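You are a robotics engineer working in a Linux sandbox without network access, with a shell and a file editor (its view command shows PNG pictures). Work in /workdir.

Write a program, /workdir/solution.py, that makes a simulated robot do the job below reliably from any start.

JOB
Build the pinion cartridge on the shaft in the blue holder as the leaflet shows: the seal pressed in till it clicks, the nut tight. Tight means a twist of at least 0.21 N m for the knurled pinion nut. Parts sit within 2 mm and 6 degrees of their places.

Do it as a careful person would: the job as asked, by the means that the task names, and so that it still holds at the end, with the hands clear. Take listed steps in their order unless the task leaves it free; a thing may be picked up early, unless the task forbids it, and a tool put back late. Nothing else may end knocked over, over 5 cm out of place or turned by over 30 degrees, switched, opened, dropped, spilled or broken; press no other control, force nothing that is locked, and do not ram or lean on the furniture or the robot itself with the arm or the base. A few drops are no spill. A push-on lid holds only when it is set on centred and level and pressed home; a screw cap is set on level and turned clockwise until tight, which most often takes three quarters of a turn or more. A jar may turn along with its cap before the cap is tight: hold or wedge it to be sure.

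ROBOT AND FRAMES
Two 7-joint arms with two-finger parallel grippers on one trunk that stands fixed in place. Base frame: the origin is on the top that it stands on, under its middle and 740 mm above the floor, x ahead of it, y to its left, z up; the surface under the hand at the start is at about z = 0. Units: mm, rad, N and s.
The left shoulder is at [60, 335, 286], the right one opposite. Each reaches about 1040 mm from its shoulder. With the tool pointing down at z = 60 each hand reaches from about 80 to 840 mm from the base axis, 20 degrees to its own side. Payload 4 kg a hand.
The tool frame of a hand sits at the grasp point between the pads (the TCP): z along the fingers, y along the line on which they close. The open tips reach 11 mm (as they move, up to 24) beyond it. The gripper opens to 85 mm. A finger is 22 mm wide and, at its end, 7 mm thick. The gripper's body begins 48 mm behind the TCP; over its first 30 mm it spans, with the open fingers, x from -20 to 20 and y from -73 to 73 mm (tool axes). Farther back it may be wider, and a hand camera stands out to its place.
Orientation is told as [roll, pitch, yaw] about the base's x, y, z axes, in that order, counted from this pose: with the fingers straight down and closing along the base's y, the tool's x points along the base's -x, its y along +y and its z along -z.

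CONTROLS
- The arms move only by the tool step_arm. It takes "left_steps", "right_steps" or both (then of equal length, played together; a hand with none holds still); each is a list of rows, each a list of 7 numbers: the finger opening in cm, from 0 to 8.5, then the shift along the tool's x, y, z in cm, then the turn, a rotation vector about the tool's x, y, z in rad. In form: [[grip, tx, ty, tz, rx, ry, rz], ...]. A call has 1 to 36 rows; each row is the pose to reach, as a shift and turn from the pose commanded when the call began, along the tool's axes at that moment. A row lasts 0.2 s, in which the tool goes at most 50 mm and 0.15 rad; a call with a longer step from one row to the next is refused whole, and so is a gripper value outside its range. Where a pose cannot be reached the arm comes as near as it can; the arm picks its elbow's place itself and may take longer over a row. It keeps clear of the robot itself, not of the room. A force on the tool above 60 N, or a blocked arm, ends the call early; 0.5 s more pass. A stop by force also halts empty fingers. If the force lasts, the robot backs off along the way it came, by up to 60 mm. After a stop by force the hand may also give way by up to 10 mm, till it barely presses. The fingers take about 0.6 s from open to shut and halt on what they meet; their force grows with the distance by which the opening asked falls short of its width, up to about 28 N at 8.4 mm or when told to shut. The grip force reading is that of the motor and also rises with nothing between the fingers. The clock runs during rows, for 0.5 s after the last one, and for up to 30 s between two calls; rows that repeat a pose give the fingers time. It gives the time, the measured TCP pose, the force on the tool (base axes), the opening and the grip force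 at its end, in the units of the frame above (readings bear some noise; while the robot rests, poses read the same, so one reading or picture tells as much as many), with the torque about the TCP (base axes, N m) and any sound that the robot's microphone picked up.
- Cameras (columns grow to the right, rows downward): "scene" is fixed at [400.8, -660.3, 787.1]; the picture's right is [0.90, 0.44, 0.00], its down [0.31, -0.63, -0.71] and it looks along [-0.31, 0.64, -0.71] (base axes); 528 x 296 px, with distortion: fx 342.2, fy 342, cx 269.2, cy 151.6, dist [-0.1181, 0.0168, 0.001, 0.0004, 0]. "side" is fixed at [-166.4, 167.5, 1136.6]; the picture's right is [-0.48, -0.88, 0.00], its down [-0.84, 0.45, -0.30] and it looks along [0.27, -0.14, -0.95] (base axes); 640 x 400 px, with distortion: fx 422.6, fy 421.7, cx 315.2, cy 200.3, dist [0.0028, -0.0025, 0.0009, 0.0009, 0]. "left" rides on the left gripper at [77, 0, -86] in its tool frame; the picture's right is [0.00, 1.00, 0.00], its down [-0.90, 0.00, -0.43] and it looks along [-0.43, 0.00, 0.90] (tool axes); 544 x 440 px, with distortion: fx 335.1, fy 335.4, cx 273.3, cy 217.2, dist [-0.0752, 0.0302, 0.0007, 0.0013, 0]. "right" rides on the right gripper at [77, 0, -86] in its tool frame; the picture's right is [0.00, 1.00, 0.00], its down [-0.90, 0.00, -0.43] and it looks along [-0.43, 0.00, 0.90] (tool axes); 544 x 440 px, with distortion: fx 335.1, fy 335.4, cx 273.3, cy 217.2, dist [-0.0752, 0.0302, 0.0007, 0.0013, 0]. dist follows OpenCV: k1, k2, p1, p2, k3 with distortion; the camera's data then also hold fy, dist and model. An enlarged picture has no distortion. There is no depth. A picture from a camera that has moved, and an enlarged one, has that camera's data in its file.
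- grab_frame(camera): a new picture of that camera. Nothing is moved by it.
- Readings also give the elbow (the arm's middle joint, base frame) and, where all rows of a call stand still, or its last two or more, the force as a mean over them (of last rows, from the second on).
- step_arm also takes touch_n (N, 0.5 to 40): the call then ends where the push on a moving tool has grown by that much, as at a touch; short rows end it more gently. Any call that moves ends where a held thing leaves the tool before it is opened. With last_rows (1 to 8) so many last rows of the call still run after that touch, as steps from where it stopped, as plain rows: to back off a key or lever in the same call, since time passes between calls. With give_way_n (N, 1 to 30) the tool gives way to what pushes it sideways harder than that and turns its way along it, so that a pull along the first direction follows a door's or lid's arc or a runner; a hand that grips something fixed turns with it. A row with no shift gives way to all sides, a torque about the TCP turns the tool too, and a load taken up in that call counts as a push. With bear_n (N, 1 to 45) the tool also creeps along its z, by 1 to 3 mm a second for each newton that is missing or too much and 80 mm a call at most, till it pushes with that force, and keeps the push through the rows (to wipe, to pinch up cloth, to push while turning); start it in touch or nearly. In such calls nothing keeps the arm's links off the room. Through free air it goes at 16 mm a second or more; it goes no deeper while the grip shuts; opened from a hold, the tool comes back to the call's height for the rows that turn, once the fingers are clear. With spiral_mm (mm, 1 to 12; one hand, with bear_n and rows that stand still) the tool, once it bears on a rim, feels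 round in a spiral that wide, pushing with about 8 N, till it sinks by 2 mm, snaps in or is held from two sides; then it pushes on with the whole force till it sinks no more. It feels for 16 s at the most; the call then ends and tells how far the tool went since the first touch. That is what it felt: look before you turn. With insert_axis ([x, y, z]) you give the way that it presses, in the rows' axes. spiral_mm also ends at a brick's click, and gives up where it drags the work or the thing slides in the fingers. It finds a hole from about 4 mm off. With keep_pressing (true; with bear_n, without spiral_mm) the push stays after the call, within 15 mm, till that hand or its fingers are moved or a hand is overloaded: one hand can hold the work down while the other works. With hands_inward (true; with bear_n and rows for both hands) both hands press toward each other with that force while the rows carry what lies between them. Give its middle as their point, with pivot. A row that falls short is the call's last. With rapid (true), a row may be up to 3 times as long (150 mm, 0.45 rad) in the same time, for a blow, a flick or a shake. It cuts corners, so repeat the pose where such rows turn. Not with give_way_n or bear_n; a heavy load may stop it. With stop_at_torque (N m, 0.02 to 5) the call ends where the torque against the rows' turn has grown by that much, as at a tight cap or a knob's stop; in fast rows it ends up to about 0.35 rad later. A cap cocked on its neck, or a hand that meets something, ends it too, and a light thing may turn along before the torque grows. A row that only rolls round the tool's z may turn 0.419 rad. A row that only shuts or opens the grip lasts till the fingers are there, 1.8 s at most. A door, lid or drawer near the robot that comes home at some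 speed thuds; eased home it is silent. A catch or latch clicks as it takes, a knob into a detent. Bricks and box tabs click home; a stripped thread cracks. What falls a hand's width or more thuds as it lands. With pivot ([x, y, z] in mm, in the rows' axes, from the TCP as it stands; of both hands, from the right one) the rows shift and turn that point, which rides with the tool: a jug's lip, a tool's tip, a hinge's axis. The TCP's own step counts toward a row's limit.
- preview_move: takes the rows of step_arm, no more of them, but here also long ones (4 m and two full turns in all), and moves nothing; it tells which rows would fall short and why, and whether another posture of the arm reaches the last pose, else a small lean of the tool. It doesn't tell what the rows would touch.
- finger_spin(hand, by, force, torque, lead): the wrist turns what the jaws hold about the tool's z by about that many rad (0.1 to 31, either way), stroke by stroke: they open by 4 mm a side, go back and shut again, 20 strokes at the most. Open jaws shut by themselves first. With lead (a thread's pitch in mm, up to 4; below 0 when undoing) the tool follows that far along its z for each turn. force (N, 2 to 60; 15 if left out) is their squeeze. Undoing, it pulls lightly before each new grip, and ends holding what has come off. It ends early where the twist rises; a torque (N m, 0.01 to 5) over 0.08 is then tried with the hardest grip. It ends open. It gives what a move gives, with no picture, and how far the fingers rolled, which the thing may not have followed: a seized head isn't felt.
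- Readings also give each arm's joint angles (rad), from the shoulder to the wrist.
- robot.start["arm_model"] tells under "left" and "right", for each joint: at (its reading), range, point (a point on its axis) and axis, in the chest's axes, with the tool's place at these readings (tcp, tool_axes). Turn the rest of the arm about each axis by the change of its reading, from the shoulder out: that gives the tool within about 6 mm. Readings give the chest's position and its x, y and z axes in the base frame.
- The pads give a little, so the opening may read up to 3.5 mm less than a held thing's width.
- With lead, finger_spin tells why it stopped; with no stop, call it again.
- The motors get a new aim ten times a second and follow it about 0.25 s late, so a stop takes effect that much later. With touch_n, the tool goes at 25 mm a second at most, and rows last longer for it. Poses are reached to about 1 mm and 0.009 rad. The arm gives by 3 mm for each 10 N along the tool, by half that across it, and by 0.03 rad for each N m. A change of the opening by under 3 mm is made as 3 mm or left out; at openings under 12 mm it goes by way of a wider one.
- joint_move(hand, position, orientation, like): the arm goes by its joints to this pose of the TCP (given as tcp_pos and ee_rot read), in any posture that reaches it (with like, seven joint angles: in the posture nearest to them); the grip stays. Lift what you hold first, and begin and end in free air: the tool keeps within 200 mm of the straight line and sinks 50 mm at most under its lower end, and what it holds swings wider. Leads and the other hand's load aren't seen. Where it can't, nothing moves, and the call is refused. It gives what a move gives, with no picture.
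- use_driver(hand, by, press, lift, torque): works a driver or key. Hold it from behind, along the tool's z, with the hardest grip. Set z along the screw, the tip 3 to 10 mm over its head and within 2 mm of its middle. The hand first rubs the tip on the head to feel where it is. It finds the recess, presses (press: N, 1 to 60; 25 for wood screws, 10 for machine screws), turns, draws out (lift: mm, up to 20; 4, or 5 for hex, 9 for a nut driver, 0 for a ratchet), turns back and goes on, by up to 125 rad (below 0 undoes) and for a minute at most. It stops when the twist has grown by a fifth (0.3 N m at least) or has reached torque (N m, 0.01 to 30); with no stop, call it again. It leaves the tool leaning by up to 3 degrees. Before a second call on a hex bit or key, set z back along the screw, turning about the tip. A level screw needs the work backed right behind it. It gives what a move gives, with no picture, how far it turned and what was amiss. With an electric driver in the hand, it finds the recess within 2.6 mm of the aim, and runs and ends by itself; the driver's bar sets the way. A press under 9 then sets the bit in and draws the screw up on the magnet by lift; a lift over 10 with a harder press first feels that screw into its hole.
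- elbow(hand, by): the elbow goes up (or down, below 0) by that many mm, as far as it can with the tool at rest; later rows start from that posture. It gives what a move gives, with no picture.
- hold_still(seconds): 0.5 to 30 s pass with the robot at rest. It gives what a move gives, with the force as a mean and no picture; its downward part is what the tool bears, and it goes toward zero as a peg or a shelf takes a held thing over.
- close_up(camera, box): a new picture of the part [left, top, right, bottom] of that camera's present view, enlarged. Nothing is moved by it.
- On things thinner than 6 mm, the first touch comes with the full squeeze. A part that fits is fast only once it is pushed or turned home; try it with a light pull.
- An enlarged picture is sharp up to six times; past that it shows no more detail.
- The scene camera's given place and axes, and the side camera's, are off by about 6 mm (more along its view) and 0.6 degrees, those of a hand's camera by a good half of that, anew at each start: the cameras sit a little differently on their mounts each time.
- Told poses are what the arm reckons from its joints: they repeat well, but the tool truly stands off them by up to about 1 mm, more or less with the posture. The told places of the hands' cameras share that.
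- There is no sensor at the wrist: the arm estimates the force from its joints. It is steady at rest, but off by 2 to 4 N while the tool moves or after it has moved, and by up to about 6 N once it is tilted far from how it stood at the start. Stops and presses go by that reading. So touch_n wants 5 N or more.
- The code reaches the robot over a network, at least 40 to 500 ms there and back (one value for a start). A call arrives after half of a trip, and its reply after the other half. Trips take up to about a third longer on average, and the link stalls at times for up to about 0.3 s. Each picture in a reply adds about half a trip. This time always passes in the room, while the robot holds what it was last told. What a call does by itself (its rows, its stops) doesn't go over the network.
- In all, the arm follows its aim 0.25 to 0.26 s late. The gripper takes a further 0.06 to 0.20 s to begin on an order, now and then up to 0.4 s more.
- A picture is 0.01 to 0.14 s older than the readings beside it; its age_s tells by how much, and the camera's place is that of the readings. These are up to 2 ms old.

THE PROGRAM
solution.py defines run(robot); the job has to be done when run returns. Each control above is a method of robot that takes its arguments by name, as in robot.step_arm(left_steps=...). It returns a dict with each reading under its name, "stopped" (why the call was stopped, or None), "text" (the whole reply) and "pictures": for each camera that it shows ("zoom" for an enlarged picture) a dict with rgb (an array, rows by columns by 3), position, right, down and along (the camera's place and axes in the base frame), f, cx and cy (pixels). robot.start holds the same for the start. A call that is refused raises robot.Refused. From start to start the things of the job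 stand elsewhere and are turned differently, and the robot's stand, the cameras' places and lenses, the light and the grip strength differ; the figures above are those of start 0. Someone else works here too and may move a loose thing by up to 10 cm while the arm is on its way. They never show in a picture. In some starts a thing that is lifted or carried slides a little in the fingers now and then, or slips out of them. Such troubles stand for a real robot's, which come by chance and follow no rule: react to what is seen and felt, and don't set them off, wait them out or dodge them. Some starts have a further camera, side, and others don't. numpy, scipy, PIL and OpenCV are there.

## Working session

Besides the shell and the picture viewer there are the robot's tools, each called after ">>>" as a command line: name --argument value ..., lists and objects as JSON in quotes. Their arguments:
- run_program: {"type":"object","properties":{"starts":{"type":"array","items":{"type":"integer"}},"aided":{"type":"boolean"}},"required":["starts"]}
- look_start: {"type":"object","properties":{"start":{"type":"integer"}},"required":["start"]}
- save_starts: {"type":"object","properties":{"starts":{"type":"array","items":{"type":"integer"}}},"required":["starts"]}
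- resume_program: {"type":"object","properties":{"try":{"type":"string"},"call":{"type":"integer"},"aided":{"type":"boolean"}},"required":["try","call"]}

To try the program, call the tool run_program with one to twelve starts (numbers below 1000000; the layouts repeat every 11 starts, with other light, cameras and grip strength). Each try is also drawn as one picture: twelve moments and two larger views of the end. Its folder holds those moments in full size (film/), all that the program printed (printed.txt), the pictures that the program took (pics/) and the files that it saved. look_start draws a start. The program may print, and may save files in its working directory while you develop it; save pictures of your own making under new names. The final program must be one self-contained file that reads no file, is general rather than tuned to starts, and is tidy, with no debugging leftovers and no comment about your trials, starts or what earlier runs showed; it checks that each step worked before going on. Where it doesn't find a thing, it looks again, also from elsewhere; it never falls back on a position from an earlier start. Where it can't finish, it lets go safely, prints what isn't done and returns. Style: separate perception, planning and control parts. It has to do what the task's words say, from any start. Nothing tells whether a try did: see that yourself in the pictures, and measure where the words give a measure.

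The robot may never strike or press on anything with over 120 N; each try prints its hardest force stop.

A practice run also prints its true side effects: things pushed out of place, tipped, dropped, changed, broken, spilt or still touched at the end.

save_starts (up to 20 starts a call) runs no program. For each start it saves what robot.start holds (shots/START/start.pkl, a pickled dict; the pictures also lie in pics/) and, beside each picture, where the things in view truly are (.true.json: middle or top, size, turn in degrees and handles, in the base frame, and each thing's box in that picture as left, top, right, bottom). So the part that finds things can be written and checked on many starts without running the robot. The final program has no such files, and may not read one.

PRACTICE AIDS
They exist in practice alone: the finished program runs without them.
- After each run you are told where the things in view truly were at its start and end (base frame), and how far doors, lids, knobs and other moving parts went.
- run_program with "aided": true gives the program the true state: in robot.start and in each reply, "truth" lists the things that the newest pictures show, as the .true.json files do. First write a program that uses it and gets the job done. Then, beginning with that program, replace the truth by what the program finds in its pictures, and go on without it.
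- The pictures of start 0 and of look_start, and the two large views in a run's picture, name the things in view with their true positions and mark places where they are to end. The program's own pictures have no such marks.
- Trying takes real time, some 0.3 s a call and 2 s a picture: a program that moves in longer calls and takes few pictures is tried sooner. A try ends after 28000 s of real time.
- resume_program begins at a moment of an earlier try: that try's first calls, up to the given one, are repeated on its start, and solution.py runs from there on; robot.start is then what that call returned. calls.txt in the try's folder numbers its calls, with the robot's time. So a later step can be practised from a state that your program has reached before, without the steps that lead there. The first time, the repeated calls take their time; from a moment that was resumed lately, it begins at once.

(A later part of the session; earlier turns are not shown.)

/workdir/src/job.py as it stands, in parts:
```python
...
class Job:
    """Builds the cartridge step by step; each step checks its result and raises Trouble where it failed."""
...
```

```bash
cd /workdir && cat src/vision.py src/dbg.py
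```

```text
import cv2
from copy import copy
from scipy.optimize import least_squares
from scipy.ndimage import gaussian_filter1d
from parts import *
from kin import *

CAMERA_AXES = rot([0, -CAMERA_PITCH, 0]) @ np.array([[0., -1., 0.], [1., 0., 0.], [0., 0., 1.]])


def camera_pose(tcp, axes, mount):
    """Place and axes (right, down, along) of a hand's camera; mount holds its small shift and turn in the tool."""
    return tcp + axes @ (CAMERA_PLACE + mount[:3]), axes @ rot(mount[3:]) @ CAMERA_AXES


def fit_mount(shots):
    """The camera's mount, the shaft's tip and how many shots agree, from (tcp, axes, seen) shots of the tip."""
    def misses(x):
        rows = []
        for tcp, axes, seen in shots:
            eye, camera = camera_pose(tcp, axes, x[:6])
            rows.append(((x[6:] - eye) @ camera - seen) / [0.2, 0.2, 0.5])
        return np.concatenate(rows + [x[:3] / 4, x[3:6] / 0.006, [(x[8] - SHAFT_TOP) / 0.2]])
    eye, camera = camera_pose(*shots[0][:2], np.zeros(6))
    found = least_squares(misses, [0] * 6 + list(eye + camera @ shots[0][2]), x_scale='jac')
    worst = np.abs(found.fun[:-7]).reshape(-1, 3).max(1)
    if worst.max() > 2.5 and len(shots) > 3:
        return fit_mount([shot for shot, miss in zip(shots, worst) if miss < worst.max()])
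    return found.x[:6], found.x[6:], len(shots)


def circle(count):
    angles = (np.arange(count) + 0.5) * 2 * np.pi / count
    return np.stack([np.cos(angles), np.sin(angles), np.zeros(count)], 1)


def tilted(tilt):
    return rot([tilt[0], tilt[1], 0])


@dataclass
class Sighting:
    """A turned part as fitted to a picture: the middle of its foot, its tilt and how well its edges match."""
    foot: np.ndarray
    tilt: np.ndarray
    match: float
    ring_match: np.ndarray

    @property
    def score(self):
        """Like match, but low as soon as one of the edges is missing."""
        return (self.match + self.ring_match.min()) / 2


class View:
    """A picture together with the pose of its camera in the base frame."""

    def __init__(self, picture, pose=None):
        self.lens = {key: picture.get(key) for key in ('f', 'fy', 'cx', 'cy', 'dist')}
        self.eye, self.axes = pose or (np.array(picture['position'], float),
                                       np.column_stack([picture[key] for key in ('right', 'down', 'along')]))
        self.rgb = np.asarray(picture['rgb'], np.float32)
        # The square root evens out the contrast of dark and bright parts.
        self.tone = np.sqrt((self.rgb + 6) / (np.percentile(self.rgb, 75) + 6)).astype(np.float32)

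    def unsquashed(self, middle, squash):
        """The view in which a thing squashed about its middle has its own shape again."""
        view = copy(self)
        view.eye, view.axes = middle + np.linalg.solve(squash, self.eye - middle), squash.T @ self.axes
        return view

    def project(self, points):
        x, y, z = np.moveaxis((points - self.eye) @ self.axes, -1, 0)
        z = np.maximum(z, 0.4 * np.hypot(x, y) + 1e-6)
        x, y, lens = x / z, y / z, self.lens
        if lens['dist'] is not None:
            k1, k2, p1, p2, k3 = lens['dist']
            rr = x * x + y * y
            radial = 1 + rr * (k1 + rr * (k2 + rr * k3))
            x, y = (x * radial + 2 * p1 * x * y + p2 * (rr + 2 * x * x),
                    y * radial + p1 * (rr + 2 * y * y) + 2 * p2 * x * y)
        return np.stack([lens['f'] * x + lens['cx'], (lens['fy'] or lens['f']) * y + lens['cy']], -1)

    def level(self, point, height):
        """Where the line of sight through a point has this height; a thing's direction is surer than its distance."""
        return self.eye + (point - self.eye) * (self.eye[2] - height) / (self.eye[2] - point[..., 2:])

    def inside(self, pixels, border=2):
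        return ((pixels >= border) & (pixels < np.array(self.rgb.shape[1::-1]) - 1 - border)).all(-1)

    def scale(self, point):
        """Pixels to the mm at this point."""
        return self.lens['f'] / max((point - self.eye) @ self.axes[:, 2], 1.0)

    @staticmethod
    def sample(image, pixels):
        pixels = pixels.astype(np.float32)
        flat = pixels.reshape(-1, pixels.shape[-2], 2)
        values = cv2.remap(image, flat, None, cv2.INTER_LINEAR, borderMode=cv2.BORDER_REPLICATE)
        return values.reshape(pixels.shape[:-1] + image.shape[2:])

    def plan(self, middle, half, pitch, image):
        """The picture laid onto a level square about middle; rows run along y, columns along x."""
        steps = np.arange(-round(half / pitch), round(half / pitch) + 1) * pitch
        pixels = self.project(middle + np.stack([*np.meshgrid(steps, steps), np.zeros((len(steps),) * 2)], -1))
        blur = 0.45 * max(self.scale(middle) * pitch, 1.2)
        return self.sample(cv2.GaussianBlur(image, (0, 0), blur), pixels), self.inside(pixels), steps


class RingSearch:
    """Scores every place on a level square by how well a part's circular edges fit the picture there."""

    def __init__(self, view, middle, half, pitch, faint=0.02):
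        self.view, self.middle, self.pitch, self.cache = view, middle, pitch, {}
        plan, seen, self.steps = view.plan(middle, half, pitch, view.tone)
        gx, gy = (cv2.Sobel(plan, cv2.CV_32F, dx, 1 - dx) / 8 for dx in (1, 0))
        xx, yy, xy = (gx * gx).mean(2), (gy * gy).mean(2), (gx * gy).mean(2)
        weight = cv2.erode(seen.astype(np.float32), None) / (xx + yy + faint ** 2)
        self.fields = (xx - yy) * weight, 2 * xy * weight

    def ring(self, radius):
        key = round(radius / self.pitch, 1)
        if key not in self.cache:
            y, x = np.mgrid[(slice(-int(key) - 2, int(key) + 3),) * 2]
            band = np.maximum(1 - np.abs(np.hypot(x, y) - key), 0)
            angle = 2 * np.arctan2(y, x)
            self.cache[key] = sum(
                cv2.filter2D(field, -1, (wave * band / band.sum()).astype(np.float32), borderType=cv2.BORDER_CONSTANT)
                for field, wave in zip(self.fields, (np.cos(angle), np.sin(angle))))
        return self.cache[key]

    def score(self, rings, height):
        """The score map for a part whose foot stands at this height."""
        eye, total = self.view.eye, 0
        nadir = (eye[:2] - self.middle[:2] - self.steps[0]) / self.pitch
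        for radius, z in rings:
            grow = (eye[2] - self.middle[2]) / max(eye[2] - height - z, 20)
            warp = np.column_stack([grow * np.eye(2), nadir * (1 - grow)])
            total = total + cv2.warpAffine(self.ring(radius * grow), warp, self.fields[0].shape,
                                           flags=cv2.INTER_LINEAR | cv2.WARP_INVERSE_MAP)
        return total / len(rings)

    def peaks(self, rings, height, count=1, within=np.inf):
        """The best places for the part's foot, each with its score."""
        score = self.score(rings, height)
        near = np.hypot(*np.meshgrid(self.steps, self.steps)) <= within
        rows, columns = np.nonzero((score >= cv2.dilate(score * near, np.ones((7, 7)))) & near)
        return [(score[rows[i], columns[i]], np.array([self.middle[0] + self.steps[columns[i]],
                                                       self.middle[1] + self.steps[rows[i]], height]))
                for i in np.argsort(-score[rows, columns])[:count]]


def lying_edges(search, part, heading):
    """The edges that show of a part on its side in the middle of the search, as kernels for the search's fields."""
    view, (radii, along, heights) = search.view, part.side_view.T
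    axes = rot(heading * UP) @ rot([0, np.radians(part.slant), 0])
    middles = search.middle * [1, 1, 0] + np.outer(along, rot(heading * UP)[:, 0]) + np.outer(heights, UP)
    spokes = circle(160) @ axes.T
    rims = middles[:, None] + radii[:, None, None] * spokes
    shows = ((view.eye - rims) * spokes).sum(-1) > 0
    grazing = np.roll(shows, 1, 1)[0] != shows[0]
    flanks = np.linspace(rims[:-1, grazing], rims[1:, grazing], 40)[:, np.diff(along) > 1]
    shows[[0, -1]] |= ((view.eye - middles[[0, -1]]) @ axes[:, 2] * [-1, 1] > 0)[:, None]
    ends = [np.vstack([np.roll(rims, k, 1)[shows], flanks[k:39 + k].reshape(-1, 3)]) for k in (0, 1)]
    a, b = ((view.level(points, search.middle[2]) - search.middle)[:, :2] @ [1, 1j] / search.pitch for points in ends)
    weights = np.abs(b - a) * np.where(np.arange(len(a)) < shows.sum(), 1, 3)
    half = int(np.abs(a).max()) + 2
    across, down = (np.maximum(1 - np.abs(v[:, None] - np.arange(-half, half + 1)), 0) for v in (a.real, a.imag))
    kernel = -(down.T * weights * np.exp(2j * np.angle(b - a))) @ across / weights.sum()
    return kernel.real.astype(np.float32), kernel.imag.astype(np.float32)


def locate_lying(view, part, near, within, fineness):
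    """The best fit of a part on its side about near, to so many steps in its radius: score, foot and heading."""
    middle = np.append(near[:2], part.height / 2)
    search, fits = RingSearch(view, middle, within + 1.4 * part.radius, part.radius / fineness, 0.27 / fineness), []
    inside = np.abs(np.meshgrid(search.steps, search.steps)).max(0) <= within
    for heading in np.linspace(0, 2 * np.pi, 2 * fineness, endpoint=False):
        score = inside * sum(map(cv2.filter2D, search.fields, (-1, -1), lying_edges(search, part, heading)))
        row, column = np.unravel_index(score.argmax(), score.shape)
        fits.append((score.max(), np.array([near[0] + search.steps[column], near[1] + search.steps[row], 0]), heading))
    return max(fits, key=lambda fit: fit[0])


def fit_rings(view, rings, foot, tilt=(0, 0), rise=2.0, sway=0.001):
    """Refine a part's pose on its circular edges; rise (mm) and sway (rad) are the doubts about height and tilt."""
    rings = np.asarray(rings, float)
    shape = rings[:, :1, None] * circle(72) + rings[:, 1:, None] * UP
    pivot = rings[:, 1].mean() * UP
    scale = view.scale(foot + pivot)
    image = cv2.GaussianBlur(view.tone, (0, 0), 0.7 if scale < 3 else 1.0)
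    first = np.array([*(foot + tilted(tilt) @ pivot), *tilt], float)
    state, prior = first.copy(), np.diag(1 / np.array([50, 50, rise, sway, sway]) ** 2)
    snug = max(0.2 * scale, 0.6)

    def pixels_at(s):
        return view.project((shape - pivot) @ tilted(s[3:]).T + s[:3])
    for window in snug * np.array([3.5, 2.5, 2, 1.5, 1.2, 1.2]):
        pixels = pixels_at(state)
        along = unit(np.roll(pixels, -1, 1) - np.roll(pixels, 1, 1) + 1e-9)
        normal = along[..., ::-1] * [1, -1]
        offsets = np.arange(-np.ceil(4 * window) - 2, np.ceil(4 * window) + 3) / 2
        lines = pixels[..., None, :] + offsets[:, None] * normal[..., None, :]
        sides = [view.sample(image, lines + side * along[..., None, :]) for side in (-1, 0, 1)]
        profile = sum(sides) / 3
        across = np.sqrt(((profile[..., 2:, :] - profile[..., :-2, :]) ** 2).mean(-1))
        skew = np.sqrt(((sides[2] - sides[0])[..., 1:-1, :] ** 2).mean(-1)) / 2
        before, here, after = across[..., :-2], across[..., 1:-1], across[..., 2:]
        crest = (here >= before) & (here > after) & (skew[..., 1:-1] < 0.5 * here)
        shift = offsets[2:-2] + 0.25 * (before - after) / np.minimum(before - 2 * here + after, -1e-9)
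        merit = crest * here ** 2 / (here ** 2 + 0.012 ** 2) * view.inside(pixels)[..., None]
        best = (merit * np.sqrt(here) / (1 + (shift / window) ** 4)).argmax(-1)[..., None]
        miss, merit = (np.take_along_axis(a, best, -1)[..., 0] for a in (shift, merit))
        miss = np.where(merit > 0, miss, 0)
        steps = np.diag([0.1, 0.1, 0.1, 0.002, 0.002])
        jac = np.stack([((pixels_at(state + s) - pixels) * normal).sum(-1).ravel() / s.sum() for s in steps], 1)
        weight = (merit / (1 + (miss / window) ** 2) ** 2).ravel() / (3 * snug ** 2)
        pull = jac.T @ (weight * miss.ravel()) + prior @ (first - state)
        state += np.linalg.solve(jac.T * weight @ jac + prior, pull)
    match = (merit * (np.abs(miss) < 1.5 * snug)).mean(1)
    return Sighting(state[:3] - tilted(state[3:]) @ pivot, state[3:], match.mean(), match)


def locate(view, rings, near, within, heights=(0,), **doubt):
    """The best fit of a part whose foot is within this distance of near, at one of these heights above it."""
    rings = np.asarray(rings, float)
    middle = near + rings[:, 1].max() * UP
    pitch = max(1 / view.scale(middle), 0.35, within / 150)
    search = RingSearch(view, middle, within + 1.2 * rings[:, 0].max() + 0.5 * np.ptp(rings[:, 1]) + 3, pitch)
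    peaks = [peak for height in heights for peak in search.peaks(rings, near[2] + height, 2, within + np.ptp(heights))]
    peaks.sort(key=lambda peak: -peak[0])
    fits = [fit_rings(view, rings, foot, **doubt) for _, foot in peaks[:3]]
    return max(fits, key=lambda fit: fit.match, default=Sighting(near, np.zeros(2), 0.0, np.zeros(len(rings))))


def sixfold_peak(score):
    """The angle, within a sixth of a turn, at which a score taken round a circle peaks, and its mean there."""
    folded = score.reshape(6, -1).mean(0)
    return (folded.argmax() + 0.5) * 2 * np.pi / len(score), folded.max()


def spline_phase(view, tip):
    """Where the shaft's splines point, from the bright ridges of their lead-ins."""
    radius, height = SPLINE_RIDGE
    points = np.append(tip[:2], height) + (radius + np.array([-0.5, 0, 0.5]))[:, None, None] * circle(720)
    tone = gaussian_filter1d(view.sample(view.tone, view.project(points)).mean((0, 2)), 2, mode='wrap')
    ridge = np.maximum(tone - np.maximum(np.roll(tone, 11), np.roll(tone, -11)), 0)
    return sixfold_peak(gaussian_filter1d(ridge / (ridge + 0.15), 3, mode='wrap'))


def hole_phase(view, part, sighting):
    """Where a part's bolt holes lie, from their outlines."""
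    radius, height, size = part.holes
    turn, image = tilted(sighting.tilt), cv2.GaussianBlur(view.tone, (0, 0), 1.0)
    middles = radius * circle(720)[:, None] + height * UP
    inner, outer = (view.sample(image, view.project((middles + r * circle(24)) @ turn.T + sighting.foot))
                    for r in (size - 0.35, size + 0.35))
    step = ((outer - inner) ** 2).mean(-1)
    return sixfold_peak((step / (step + 0.05 ** 2)).mean(1))


def shares(rgb):
    return np.moveaxis(rgb / (rgb.mean(-1, keepdims=True) + 12), -1, 0)


def tint_of(rgb):
    red, green, blue = shares(rgb)
    glare = np.interp(rgb.mean(-1), [150, 220], [0, 0.14])
    return np.select([green - np.maximum(red, blue) > 0.14, np.minimum(red, green) - blue > 0.3 - glare,
                      red - green > 0.27], ['green', 'brass', 'red'], 'grey')


def has_tints(view, part, sighting):
    """Whether the part's colours show where they should."""
    turn = tilted(sighting.tilt)
    return all((tint_of(view.sample(view.rgb, view.project((radius * circle(36) + z * UP) @ turn.T + sighting.foot)))
                == tint).mean() > 0.35 for radius, z, tint in part.tints)


def lies_on(view, part, seat):
    """Whether the part shows level and centred with its foot at this point."""
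    fit = locate(view, part.rings, seat, 1.5, rise=2.5, sway=0.01)
    log('on shaft', fit.score, fit.foot - seat)  # dbg
    off = fit.foot - seat
    return (fit.score - 0.06 * max(off[2] - 1, 0) > part.likeness and np.hypot(*off[:2]) < 2.2 and abs(off[2]) < 3.4
            and has_tints(view, part, fit))


def find_holder(view):
    """The middle and the turn of the blue square plate, if all of it shows."""
    plan, seen, steps = view.plan(view.eye * [1, 1, 0] + 8 * UP, 500, 1.5, view.rgb)
    white = np.percentile(view.rgb, 80, axis=(0, 1))     # the bench top shows the picture's colour cast
    red, green, blue = shares(plan * white.mean() / white)
    plate = ((blue - red > 0.4) & (blue - green > 0.27) & seen).astype(np.uint8)
    plate = cv2.morphologyEx(cv2.morphologyEx(plate, cv2.MORPH_OPEN, np.ones((3, 3))), cv2.MORPH_CLOSE, np.ones((5, 5)))
    for outline in cv2.findContours(plate, cv2.RETR_EXTERNAL, cv2.CHAIN_APPROX_NONE)[0]:
        middle, sides, angle = cv2.minAreaRect(outline)
        filled = cv2.contourArea(cv2.convexHull(outline)) / (np.prod(sides) + 1)
        if np.abs(1.5 * np.array(sides) - HOLDER_SIDE).max() < 11 and filled > 0.8:
            return view.eye[:2] + steps[0] + 1.5 * np.array(middle), np.radians(angle)
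    return None


def candidates(view, parts):
    """Places in a wide picture where one of these parts may lie, the likeliest first."""
    ahead = view.eye - view.axes[:, 2] * (view.eye[2] - 12) / view.axes[2, 2]
    search, peaks = RingSearch(view, ahead, 0.9 * view.eye[2], 1.0), []
    tiles = np.mgrid[-300:301:100, -300:301:100, 0:1].reshape(3, -1).T + ahead
    for part in parts:
        if part.heading is None:
            peaks += search.peaks(part.rings, part.shelf, 3)
        else:
            fits = [locate_lying(view, part, tile, 51, 16)[:2] for tile in tiles[view.inside(view.project(tiles), -20)]]
            peaks += sorted(fits, key=lambda fit: -fit[0])[:10]
    return [foot for score, foot in sorted(peaks, key=lambda peak: -peak[0]) if score > 0.42]


def recognise(view, near, parts):
    """Which of these parts most likely lies about here in an enlarged picture, where its foot is, and how surely."""
    guesses = []
    for part in parts:
        if part.heading is None:
            fit = locate(view, part.rings, np.append(near[:2], part.shelf), 12, list({0.0, -part.shelf}), rise=6)
            # An underside may show the edges of the top as well as its own, and so wins a tie.
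            score = fit.match + 0.08 * bool(part.turn) - 0.3 * (fit.ring_match.min() < 0.3)
        else:
            match, foot, heading = locate_lying(view, part, near, 14, 30)
            part, fit = replace(part, heading=heading), Sighting(foot, np.zeros(2), match, np.array([match]))
            score = match - 0.04
        score -= 0.008 * abs(fit.foot[2] - part.shelf) + 0.3 * (not has_tints(view, part, fit))
        if score > 0.45: log('recognise', near, part.name, part.turn, score, fit.ring_match, fit.foot[2])  # dbg
        guesses.append((part, fit.foot, score))
    return max(guesses, key=lambda guess: guess[2])
import pickle
import time
import re
import os
import sys
import traceback
from control import *
LOG = open('log.txt', 'a', buffering=1)
RESUME = None
NAMES = dict(zip(LEAFLET_ORDER, ['brass depth shim', 'large bearing cone', 'large bearing cup', 'black spacer sleeve', 'red bearing cage', 'small bearing cup', 'small bearing cone', 'black oil slinger', 'green oil seal', 'splined drive flange', 'pinion washer', 'knurled pinion nut']))


def log(*a):
    print(*[np.round(x, 3 if x.size == 6 else 2).tolist() if isinstance(x, np.ndarray) else (round(float(x), 3) if isinstance(x, (float, np.floating)) else x) for x in a], file=LOG)


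def caller_tag():
    f, names, part = sys._getframe(2), [], None
    while f:
        if f.f_code.co_name not in ('picture', 'look'):
            names.append(f.f_code.co_name)
        if part is None and f.f_code.co_name != 'scan' and isinstance(f.f_locals.get('part'), Part):
            part = f.f_locals['part']
        f = f.f_back
    return names[0] + (' ' + part.name if part else '')


class Spy:
    """Logs every call."""
    def __init__(self, robot):
        self.r, self.start, self.Refused, self.truth, self.n, self.last = robot, robot.start, robot.Refused, {}, 0, robot.start
        self.note(robot.start)

    def note(self, r):
        for t in r.get('truth') or []:
            self.truth[t['name']] = t

    def __getattr__(self, name):
        def f(**k):
            self.n += 1
            try:
                r = getattr(self.r, name)(**k)
            except self.Refused as e:
                log(self.n, name, 'REFUSED', e)
                raise
            self.note(r)
            if 'left_tcp_pos' in r:
                self.last = r
                h = k.get('hand') or ('left' if 'left_steps' in k else 'right')
                o = {a: b for a, b in k.items() if not a.endswith('_steps') and a not in ('hand', 'position', 'orientation', 'like')}
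                snd = [l for l in r['text'].split('\n') if not re.match(r'(left|right|time_s|chest|truth)', l)]
                log('  ', self.n, name, h, o or '', 't', r['time_s'], r[h + '_tcp_pos'], r[h + '_ee_rot'], 'F', r[h + '_ft_force'], 'w', r[h + '_gripper_width'], r[h + '_grip_force'], ' | '.join(snd)[:400])
            else:
                tag = caller_tag()
                for cam, p in r.get('pictures', {}).items():
                    p = dict(p, tag=tag, camera=k['camera'], truth=r.get('truth'), reading={a: b for a, b in self.last.items() if a.startswith(('left', 'right', 'time'))})
                    p['rgb'] = None
                    pickle.dump(p, open(f'v{self.n:03d}.pkl', 'wb'))
                    t = [t for t in r.get('truth') or [] for q, n in NAMES.items() if n == t['name'] and tag.endswith(' ' + q.name)]
                    log('  ', self.n, name, k, tag)
                    if t:
                        log('    truth', self.n, [t[0][a] for a in ('centre', 'yaw', 'tilt', 'foot_top_z')])
            return r
        return f


def spy(robot):
    if RESUME:
        ck = pickle.load(open(RESUME, 'rb'))
        robot.start = {**ck['start'], **{k: v for k, v in robot.start.items() if k != 'pictures'}}
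    return Spy(robot)


def checkpoint(job, robot, steps):
    b = job.bench
    named = lambda d: {p.name: f for p, f in d.items()}
    k = 16 - len(steps)
    pickle.dump(dict(n=robot.n, left=len(steps) - 1, start=robot.start, tip=b.tip, mouth=b.mouth, phase=b.phase, hy=b.holder_yaw, places=named(b.places), first=named(b.first_places), last=named(b.last_places), fitted=[p.name for p in b.fitted], mounts=job.scout.mounts, room=job.planner.room, strip=job.planner.strip), open(f'ck_{k}.pk', 'wb'))
    log('===== DONE', steps[0][0], 'ck', k, 'call', robot.n, 't', robot.last['time_s'], 'cpu', round(time.process_time()))


def resume(job, robot, steps):
    if not RESUME:
        return steps
    ck, b, pl = pickle.load(open(RESUME, 'rb')), job.bench, job.planner
    robot.n = ck['n']
    by = {p.name: p for p in LEAFLET_ORDER}
    b.tip, b.phase, b.holder_yaw = ck['tip'], ck['phase'], ck['hy']
    b.places, b.first_places, b.last_places = ({by[n]: f for n, f in ck[k].items()} for k in ('places', 'first', 'last'))
    b.mouth = ck.get('mouth', b.mouth)
    b.fitted = [by[n] for n in ck['fitted']]
    job.scout.mounts, pl.room, pl.strip, pl.floor = ck['mounts'], ck['room'], ck['strip'], 0
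    b.update()
    return steps[-ck['left']:]


def nut_truth(job):
    r = job.scout.robot
    if not r.truth:
        return ''
    r.grab_frame(camera=min(job.arms.values(), key=lambda a: np.linalg.norm(a.tcp - job.bench.tip)).hand)
    return [r.truth[n][k] for n, k in ((NAMES[NUT], 'yaw'), (NAMES[NUT], 'foot_top_z'), ('pinion shaft', 'yaw'))]
```

```bash
cd /workdir && for s in 1001 1002 1003 1004 1005 1006 1007 1008 1009 1010 1011 1012; do echo "== $s"; cat runs/047_start$s/printed.txt | head -20; done; ls runs/047_start1003; cat mc.py; cat src/kin.py | head -40
```

```text
== 1001
The cartridge is built.
== 1002
Trying to fit the nut: the nut slipped out of the fingers.
The cartridge is built.
== 1003
Trying to fit the large bearing cone: the fingers closed to 42 mm, which is not its width.
Trying to fit the bearing cage: it could not be centred on the shaft.
Trying to fit the small bearing cup: it does not lie in its place.
Trying to fit the oil seal: it is no longer where it was.
The cartridge is built.
== 1004
Trying to fit the large bearing cone: it does not sit in the fingers as it should.
The cartridge is built.
== 1005
Trying to fit the brass shim: the brass shim slipped out of the fingers.
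Trying to fit the brass shim: no arm can get there.
Trying to fit the brass shim: no arm can get there.
Trying to fit the brass shim: no arm can get there.
Trying to fit the brass shim: no arm can get there.
Trying to fit the brass shim: no arm can get there.
Trying to fit the brass shim: no arm can get there.
Trying to fit the brass shim: no arm can get there.
Not done: fit the brass shim, fit the large bearing cone, fit the large bearing cup, fit the spacer sleeve, fit the bearing cage, fit the small bearing cup, fit the small bearing cone, fit the oil slinger, fit the oil seal, press the seal in, fit the drive flange, fit the washer, fit the nut, tighten the nut.
== 1006
Trying to fit the large bearing cone: it is no longer where it was.
Trying to fit the large bearing cone: the large bearing cone slipped out of the fingers.
Trying to fit the large bearing cone: the large bearing cone slipped out of the fingers.
Trying to fit the large bearing cone: no arm can get there.
Trying to fit the large bearing cone: no arm can get there.
Trying to fit the large bearing cone: no arm can get there.
Trying to fit the large bearing cone: no arm can get there.
Trying to fit the large bearing cone: no arm can get there.
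Not done: fit the large bearing cone, fit the large bearing cup, fit the spacer sleeve, fit the bearing cage, fit the small bearing cup, fit the small bearing cone, fit the oil slinger, fit the oil seal, press the seal in, fit the drive flange, fit the washer, fit the nut, tighten the nut.
== 1007
Trying to fit the small bearing cone: it could not be centred on the shaft.
The cartridge is built.
== 1008
The cartridge is built.
== 1009
Trying to fit the bearing cage: it could not be centred on the shaft.
The cartridge is built.
== 1010
Trying to fit the large bearing cone: the fingers closed to 42 mm, which is not its width.
Trying to fit the large bearing cone: the fingers closed to 42 mm, which is not its width.
Trying to fit the large bearing cone: the large bearing cone slipped out of the fingers.
Trying to fit the small bearing cone: it is no longer where it was.
The cartridge is built.
== 1011
Trying to fit the drive flange: it could not be centred on the shaft.
The cartridge is built.
== 1012
The cartridge is built.
calls.txt
film
film.png
pics
printed.txt
solution.py
"""mc.py RUN_START first last cols width: montage of a clean run's pictures"""
import sys,glob,os
from mr import *
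d=rundir(sys.argv[1]); a,b=int(sys.argv[2]),int(sys.argv[3]); cols=int(sys.argv[4]); w=int(sys.argv[5])
fs=[f for f in sorted(glob.glob(d+'/pics/*.png')) if a<=int(os.path.basename(f)[:3])<=b]
mont([cv2.imread(f) for f in fs],cols,size=(w,int(w*440/544)),labels=[os.path.basename(f) for f in fs],bgr=True)
import numpy as np
from scipy.spatial.transform import Rotation
HANDS = ('left', 'right')
UP = np.array([0., 0., 1.])
TOOL_DOWN = np.diag([-1., 1., -1.])
CAMERA_PLACE = np.array([77., 0., -86.])
CAMERA_PITCH = np.radians(25.5)
PAD_HALF_WIDTH = 11.0


def rot(vector):
    return Rotation.from_rotvec(vector).as_matrix()


def rotvec(matrix):
    return Rotation.from_matrix(matrix).as_rotvec()


def from_rpy(angles):
    return Rotation.from_euler('xyz', angles).as_matrix() @ TOOL_DOWN


def to_rpy(axes):
    return Rotation.from_matrix(axes @ TOOL_DOWN.T).as_euler('xyz')


def wrap(angle, period=2 * np.pi):
    return (angle + period / 2) % period - period / 2


def unit(vector):
    return vector / np.linalg.norm(vector, axis=-1, keepdims=True)


def tip_reach(opening):
    """How far the finger tips stand out beyond the TCP at this opening."""
    return np.interp(opening, [20, 30, 40, 50, 60, 70, 85], [24.1, 23.6, 22.5, 21.0, 19.0, 16.2, 11.0])


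class Kinematics:
```

```bash
cd /workdir && grep -h "TROUBLE" runs/04[0-6]_*/log.txt | sed 's/[0-9.]* mm/N mm/' | sort | uniq -c | sort -rn | head -40; head -c 3000 runs/047_start1003/calls.txt
```

```text
      4 TROUBLE fit the bearing cage the bearing cage slipped out of the fingers
      3 TROUBLE recover the bearing cage slipped out of the fingers
      3 TROUBLE fit the large bearing cone the large bearing cone slipped out of the fingers
      1 TROUBLE small bearing cup the small bearing cup slipped out of the fingers
      1 TROUBLE small bearing cup no arm can get there
      1 TROUBLE recover it is no longer where it was
      1 TROUBLE recover it could not be laid so that a hand can take it
      1 TROUBLE nut no arm can get there
      1 TROUBLE laying drive flange no arm can get there
      1 TROUBLE large bearing cup no arm can get there
      1 TROUBLE large bearing cone the large bearing cone slipped out of the fingers
      1 TROUBLE large bearing cone no arm can get there
      1 TROUBLE fit the oil seal the oil seal slipped out of the fingers
      1 TROUBLE fit the oil seal it is no longer where it was
      1 TROUBLE fit the nut the nut slipped out of the fingers
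      1 TROUBLE fit the large bearing cup it is no longer where it was
      1 TROUBLE fit the large bearing cone it is no longer where it was
      1 TROUBLE drive flange no arm can get there
      1 TROUBLE bearing cage the fingers met something on the way down
      1 TROUBLE bearing cage no arm can get there
1 2.8 s joint_move
2 3.9 s hold_still
3 3.9 s grab_frame
4 6.0 s close_up
5 7.1 s close_up
6 8.3 s close_up
7 9.4 s close_up
8 10.6 s close_up
9 11.4 s close_up
10 12.2 s close_up
11 14.8 s joint_move
12 17.4 s joint_move
13 20.0 s joint_move
14 21.0 s hold_still
15 21.1 s grab_frame
16 22.2 s close_up
17 23.3 s close_up
18 24.4 s close_up
19 27.3 s joint_move
20 28.3 s hold_still
21 28.4 s grab_frame
22 29.0 s close_up
23 30.1 s close_up
24 36.0 s joint_move
25 36.8 s step_arm
26 37.9 s hold_still
27 38.0 s close_up
28 39.7 s step_arm
29 40.7 s hold_still
30 40.8 s close_up
31 42.5 s step_arm
32 44.0 s step_arm
33 45.1 s hold_still
34 45.1 s close_up
35 46.8 s step_arm
36 47.9 s hold_still
37 47.9 s close_up
38 49.2 s step_arm
39 50.3 s hold_still
40 50.3 s close_up
41 51.6 s step_arm
42 52.6 s hold_still
43 52.7 s close_up
44 54.2 s step_arm
45 57.8 s joint_move
46 58.9 s hold_still
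47 59.0 s close_up
48 60.1 s step_arm
49 61.6 s step_arm
50 62.7 s hold_still
51 62.7 s close_up
52 64.3 s step_arm
53 66.2 s step_arm
54 68.2 s step_arm
55 71.1 s joint_move
56 72.2 s joint_move
57 74.0 s step_arm
58 75.1 s hold_still
59 75.1 s close_up
60 77.1 s step_arm
61 78.1 s hold_still
62 78.2 s close_up
63 80.3 s step_arm
64 81.3 s hold_still
65 81.4 s close_up
66 83.5 s step_arm
67 84.6 s hold_still
68 84.7 s close_up
69 86.8 s step_arm
70 87.8 s hold_still
71 87.9 s close_up
72 90.0 s step_arm
73 91.0 s hold_still
74 91.1 s close_up
75 97.4 s step_arm
76 105.2 s step_arm
77 107.6 s step_arm
78 108.9 s step_arm
79 110.2 s step_arm
80 111.3 s hold_still
81 111.3 s close_up
82 112.3 s step_arm
83 114.9 s step_arm
84 116.5 s joint_move
85 117.6 s hold_still
86 117.6 s close_up
87 118.8 s step_arm
88 120.7 s step_arm
89 121.8 s hold_still
90 121.8 s close_up
91 123.3 s step_arm
92 125.7 s step_arm
93 127.6 s step_arm
94 129.4 s step_arm
95 130.8 s joint_move
96 131.9 s hold_still
97 131.9 s grab_frame
98 132.5 s close_up
99 135.9 s step_arm
100 137.8 s joint_move
101 138.9 s hold_still
102 138.9 s close_up
103 140.0 s step_arm
104 142.0 s step_arm
105 143.0 s hold_still
106 143.1 s close_up
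107 144.8 s step_arm
108 146.9 s step_arm
109 149.1 s step_arm
110 150.8 s joint_move
111 151.9 s joint_move
112 153.7 s step_arm
113 154.7 s hold_still
114 154.8 s close_up
115 156.8 s step_arm
116 157.8 s hold_still
117 157.9 s close_up
118 164.2 s step_arm
119 172.0 s step_arm
120 175.0 s step_arm
121 176.2 s step_arm
122 177.6 s step_arm
123 178.6 s hold_still
124 178.7 s close_up
125 179.7 s step_arm
126 182.0 s step_arm
127 183.7 s joint_move
128 184.7 s joint_move
129 185.8 s hold_still
130 185.8 s close_up
131 186.9 s step_arm
132 188.5 s step_arm
133 189.5 s hold_still
134 189.6 s close_up
135 191.2 s step_arm
136 193.2 s step_arm
137 195.1 s step_arm
138 197.1 s joint_move
139 198.3 s joint_move
140 200.0 s step_arm
141 201.1 s hold_still
142 201.1 s close_up
143 203.1 s step_arm
144 204.2 s hold_still
145 204.2 s close_up
146 212.5 s step_arm
147 213.8 s step_arm
```

```bash
cd /workdir && cat build.py && cat src/exp15.py && cat > src/exp19.py <<'E'
from job import *
_steps = Job.steps
Job.steps = lambda self: list(_steps(self))[:3]
E
python3 build.py dbg '' exp19 && tail -5 solution.py
```

```text
"""python3 build.py [dbg [checkpoint [experiment]]]"""
import sys,re
HEAD = '''"""Builds the pinion cartridge on the shaft in the blue holder.

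The hand cameras find the holder and the twelve parts, and are calibrated on the shaft's tip. In the leaflet's order,
each part is taken with leaning fingers, so that the camera looks down its bore, centred on the shaft by sight, felt
down to its seat and inspected. The seal is pressed till it clicks, and the nut is turned till the wrist feels the
torque. A part that has been moved or has fallen is looked for, set upright if need be, and fetched again.

Units are mm, rad and N, in the robot's base frame, unless a name or a comment says otherwise.
"""
from contextlib import suppress
from copy import copy
from dataclasses import dataclass, replace
from functools import partial

import cv2
import numpy as np
from scipy.ndimage import gaussian_filter1d
from scipy.optimize import least_squares
from scipy.sparse.csgraph import dijkstra
from scipy.spatial import Delaunay
from scipy.spatial.transform import Rotation
'''
TITLES = dict(kin='Models: the robot', parts='Models: the parts', vision='Perception: reading pictures',
              plan='Planning: postures and paths', bench='Planning: the state of the bench', tactics='Planning: a stance for each step',
              control='Control: one arm', scout='Control: placing the hands and their cameras', job='Control: the job')
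def build(dbg=False,resume=None,extra=()):
    names='kin parts vision plan bench tactics control'.split()+['dbg']*dbg+['scout','job']+list(extra)
    head=HEAD;body=[]
    for n in names:
        rest=[]
        for l in open(f'src/{n}.py').read().split('\n'):
            if re.match(r'from (kin|plan|control|parts|vision|scout|job|dbg|bench|tactics) import',l): continue
            if l.endswith('# dbg') and not dbg: continue
            if re.match(r'(import|from) \S+',l):
                if n not in TITLES and l+'\n' not in head: head+=l+'\n'
            else: rest.append(l)
        text='\n'.join(rest).strip('\n')
        gap='\n\n\n' if re.match('def|class|@',text) else '\n\n'
        body.append((('# ---- %s '%TITLES[n]).ljust(120,'-')+gap if n in TITLES else '')+text)
    t=head+'\n\n'+'\n\n\n'.join(body)+'\n'
    return t.replace('RESUME = None','RESUME = %r'%resume) if resume else t
if __name__=='__main__':
    a=sys.argv[1:]
    open('solution.py','w').write(build(bool(a),a[1] if len(a)>1 and a[1] else None,a[2:]))
def run(robot):
    robot = spy(robot)
    job = Job(robot)
    steps = resume(job, robot, list(job.steps()))
    for _ in range(2):
        if job.persist(*steps[0]):
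            checkpoint(job, robot, steps)
        del steps[0]
    print('Not done: ' + ', '.join(name for name, _ in steps) + '.' if steps else 'The cartridge is built.')


_steps = Job.steps
Job.steps = lambda self: list(_steps(self))[:3]
```

>>> run_program --starts '[1003,1004,1010,1005]' --aided true

```text
start 1003: the program ran to its end; ended at 178 s after 127 calls; force stops 0; side effects: none; picture: runs/048_start1003/film.png
truly, at the start (base frame, mm): brass depth shim middle [223.0, -292.0, 16.0], turned 81.0 degrees; large bearing cone middle [250.0, -22.0, 8.0], turned 69.0 degrees; large bearing cup middle [138.0, -144.0, 7.0], turned 74.0 degrees; black spacer sleeve middle [52.0, -219.0, 11.0], turned 116.0 degrees; red bearing cage middle [-5.0, -131.0, 30.0], turned 99.0 degrees; small bearing cup middle [113.0, 74.0, 6.0], turned 93.0 degrees; small bearing cone middle [163.0, 234.0, 8.0], turned 112.0 degrees; black oil slinger middle [233.0, -230.0, 16.0], turned 81.0 degrees; splined drive flange middle [-16.0, 129.0, 13.0], turned 100.0 degrees; pinion washer middle [241.0, -173.0, 17.0], turned 81.0 degrees; green oil seal middle [222.0, 143.0, 6.0], turned 98.0 degrees; knurled pinion nut middle [315.0, 121.0, 8.0], turned 66.0 degrees; pinion shaft middle [120.0, -20.0, 70.0], turned 90.0 degrees; shim board middle [233.0, -230.0, 8.0], turned 81.0 degrees
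truly, at the end (base frame, mm): brass depth shim middle [120.0, -20.0, 39.0], turned 41.0 degrees; large bearing cone middle [120.0, -20.0, 47.0], turned 49.0 degrees; large bearing cup middle [138.0, -144.0, 7.0], turned 74.0 degrees; black spacer sleeve middle [52.0, -219.0, 11.0], turned 116.0 degrees; red bearing cage middle [-5.0, -131.0, 30.0], turned 99.0 degrees; small bearing cup middle [113.0, 74.0, 6.0], turned 93.0 degrees; small bearing cone middle [163.0, 234.0, 8.0], turned 112.0 degrees; black oil slinger middle [233.0, -230.0, 16.0], turned 81.0 degrees; splined drive flange middle [-16.0, 129.0, 13.0], turned 100.0 degrees; pinion washer middle [241.0, -173.0, 17.0], turned 81.0 degrees; green oil seal middle [222.0, 143.0, 6.0], turned 98.0 degrees; knurled pinion nut middle [315.0, 121.0, 8.0], turned 66.0 degrees; pinion shaft middle [120.0, -20.0, 70.0], turned 90.0 degrees; shim board middle [233.0, -230.0, 8.0], turned 81.0 degrees; pinion leaflet middle [-196.0, 39.0, 133.0], turned 83.0 degrees
Trying to fit the large bearing cone: the fingers closed to 42 mm, which is not its width.
The cartridge is built.

start 1004: the program ran to its end; ended at 212 s after 123 calls; force stops 0; side effects: none; picture: runs/048_start1004/film.png
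truly, at the start (base frame, mm): brass depth shim middle [315.0, -193.0, 16.0], turned 83.0 degrees; large bearing cone middle [323.0, 5.0, 8.0], turned 78.0 degrees; large bearing cup middle [90.0, -76.0, 7.0], turned 118.0 degrees; black spacer sleeve middle [147.0, -293.0, 11.0], turned 117.0 degrees; red bearing cage middle [101.0, -188.0, 30.0], turned 96.0 degrees; small bearing cup middle [202.0, 110.0, 6.0], turned 106.0 degrees; small bearing cone middle [124.0, 195.0, 8.0], turned 96.0 degrees; black oil slinger middle [323.0, -131.0, 16.0], turned 83.0 degrees; splined drive flange middle [9.0, 193.0, 13.0], turned 113.0 degrees; pinion washer middle [330.0, -74.0, 17.0], turned 83.0 degrees; green oil seal middle [285.0, 208.0, 6.0], turned 95.0 degrees; knurled pinion nut middle [283.0, 274.0, 8.0], turned 104.0 degrees; shim board middle [323.0, -131.0, 8.0], turned 83.0 degrees
truly, at the end (base frame, mm): brass depth shim middle [170.0, 30.0, 39.0], turned 57.0 degrees; large bearing cone middle [170.0, 30.0, 47.0], turned 78.0 degrees; large bearing cup middle [90.0, -76.0, 7.0], turned 118.0 degrees; black spacer sleeve middle [147.0, -293.0, 11.0], turned 117.0 degrees; red bearing cage middle [101.0, -188.0, 30.0], turned 96.0 degrees; small bearing cup middle [202.0, 110.0, 6.0], turned 106.0 degrees; small bearing cone middle [124.0, 195.0, 8.0], turned 96.0 degrees; black oil slinger middle [323.0, -131.0, 16.0], turned 83.0 degrees; splined drive flange middle [9.0, 193.0, 13.0], turned 113.0 degrees; pinion washer middle [330.0, -74.0, 17.0], turned 83.0 degrees; green oil seal middle [285.0, 208.0, 6.0], turned 95.0 degrees; knurled pinion nut middle [283.0, 274.0, 8.0], turned 104.0 degrees; pinion shaft middle [170.0, 30.0, 70.0],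 turned 90.0 degrees; shim board middle [323.0, -131.0, 8.0], turned 83.0 degrees; pinion leaflet middle [-159.0, -25.0, 133.0], turned 89.0 degrees
Trying to fit the large bearing cone: it is no longer where it was.
The cartridge is built.

start 1010: the program ran to its end; ended at 264 s after 166 calls; force stops 0; side effects: none; picture: runs/048_start1010/film.png
truly, at the start (base frame, mm): brass depth shim middle [266.0, -231.0, 16.0], turned 76.0 degrees; large bearing cone middle [169.0, -152.0, 8.0], turned 120.0 degrees; large bearing cup middle [31.0, -109.0, 7.0], turned 89.0 degrees; black spacer sleeve middle [170.0, -234.0, 11.0], turned 68.0 degrees; red bearing cage middle [26.0, -227.0, 30.0], turned 92.0 degrees; small bearing cup middle [235.0, 0.0, 6.0], turned 102.0 degrees; small bearing cone middle [55.0, 201.0, 8.0], turned 99.0 degrees; black oil slinger middle [281.0, -171.0, 16.0], turned 76.0 degrees; splined drive flange middle [13.0, 117.0, 13.0], turned 118.0 degrees; pinion washer middle [294.0, -114.0, 17.0], turned 76.0 degrees; green oil seal middle [254.0, 167.0, 6.0], turned 104.0 degrees; knurled pinion nut middle [175.0, 161.0, 8.0], turned 93.0 degrees; shim board middle [281.0, -171.0, 8.0], turned 76.0 degrees
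truly, at the end (base frame, mm): brass depth shim middle [120.0, -20.0, 39.0], turned 40.0 degrees; large bearing cone middle [120.0, -20.0, 47.0], turned 79.0 degrees; large bearing cup middle [31.0, -109.0, 7.0], turned 89.0 degrees; black spacer sleeve middle [170.0, -234.0, 11.0], turned 68.0 degrees; red bearing cage middle [26.0, -227.0, 30.0], turned 92.0 degrees; small bearing cup middle [235.0, 0.0, 6.0], turned 102.0 degrees; small bearing cone middle [55.0, 201.0, 8.0], turned 99.0 degrees; black oil slinger middle [281.0, -171.0, 16.0], turned 76.0 degrees; splined drive flange middle [13.0, 117.0, 13.0], turned 118.0 degrees; pinion washer middle [294.0, -114.0, 17.0], turned 76.0 degrees; green oil seal middle [254.0, 167.0, 6.0], turned 104.0 degrees; knurled pinion nut middle [175.0, 161.0, 8.0], turned 93.0 degrees; pinion shaft middle [120.0, -20.0, 70.0], turned 90.0 degrees; shim board middle [281.0, -171.0, 8.0], turned 76.0 degrees; pinion leaflet middle [-179.0, -46.0, 133.0], turned 89.0 degrees
Trying to fit the large bearing cone: the fingers closed to 42 mm, which is not its width.
Trying to fit the large bearing cone: the fingers closed to 42 mm, which is not its width.
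Trying to fit the large bearing cone: the large bearing cone slipped out of the fingers.
The cartridge is built.

start 1005: the program ran to its end; ended at 184 s after 114 calls; force stops 0; side effects: none; picture: runs/048_start1005/film.png
truly, at the start (base frame, mm): brass depth shim middle [57.0, -105.0, 16.0], turned -88.0 degrees; large bearing cone middle [140.0, -233.0, 8.0], turned -102.0 degrees; large bearing cup middle [246.0, -100.0, 7.0], turned -108.0 degrees; black spacer sleeve middle [271.0, 12.0, 11.0], turned -52.0 degrees; red bearing cage middle [242.0, -213.0, 30.0], turned -89.0 degrees; small bearing cup middle [246.0, -426.0, 6.0], turned -59.0 degrees; small bearing cone middle [140.0, -547.0, 8.0], turned -82.0 degrees; black oil slinger middle [59.0, -167.0, 16.0], turned -88.0 degrees; pinion washer middle [61.0, -225.0, 17.0], turned -88.0 degrees; green oil seal middle [62.0, -436.0, 6.0], turned -59.0 degrees; knurled pinion nut middle [11.0, -598.0, 8.0], turned -126.0 degrees; pinion leaflet middle [458.0, -408.0, 133.0], turned -77.0 degrees
truly, at the end (base frame, mm): brass depth shim middle [180.0, -330.0, 39.0], turned -41.0 degrees; large bearing cone middle [180.0, -330.0, 47.0], turned -157.0 degrees; large bearing cup middle [246.0, -100.0, 7.0], turned -108.0 degrees; black spacer sleeve middle [271.0, 12.0, 11.0], turned -52.0 degrees; red bearing cage middle [242.0, -213.0, 30.0], turned -89.0 degrees; small bearing cup middle [246.0, -426.0, 6.0], turned -59.0 degrees; small bearing cone middle [140.0, -547.0, 8.0], turned -82.0 degrees; black oil slinger middle [59.0, -167.0, 16.0], turned -88.0 degrees; splined drive flange middle [228.0, -523.0, 13.0], turned -82.0 degrees; pinion washer middle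 [61.0, -225.0, 17.0], turned -88.0 degrees; green oil seal middle [62.0, -436.0, 6.0], turned -59.0 degrees; knurled pinion nut middle [11.0, -598.0, 8.0], turned -126.0 degrees; pinion shaft middle [180.0, -330.0, 70.0], turned -90.0 degrees; shim board middle [59.0, -167.0, 8.0], turned -88.0 degrees; pinion leaflet middle [458.0, -408.0, 133.0], turned -77.0 degrees
The cartridge is built.
```

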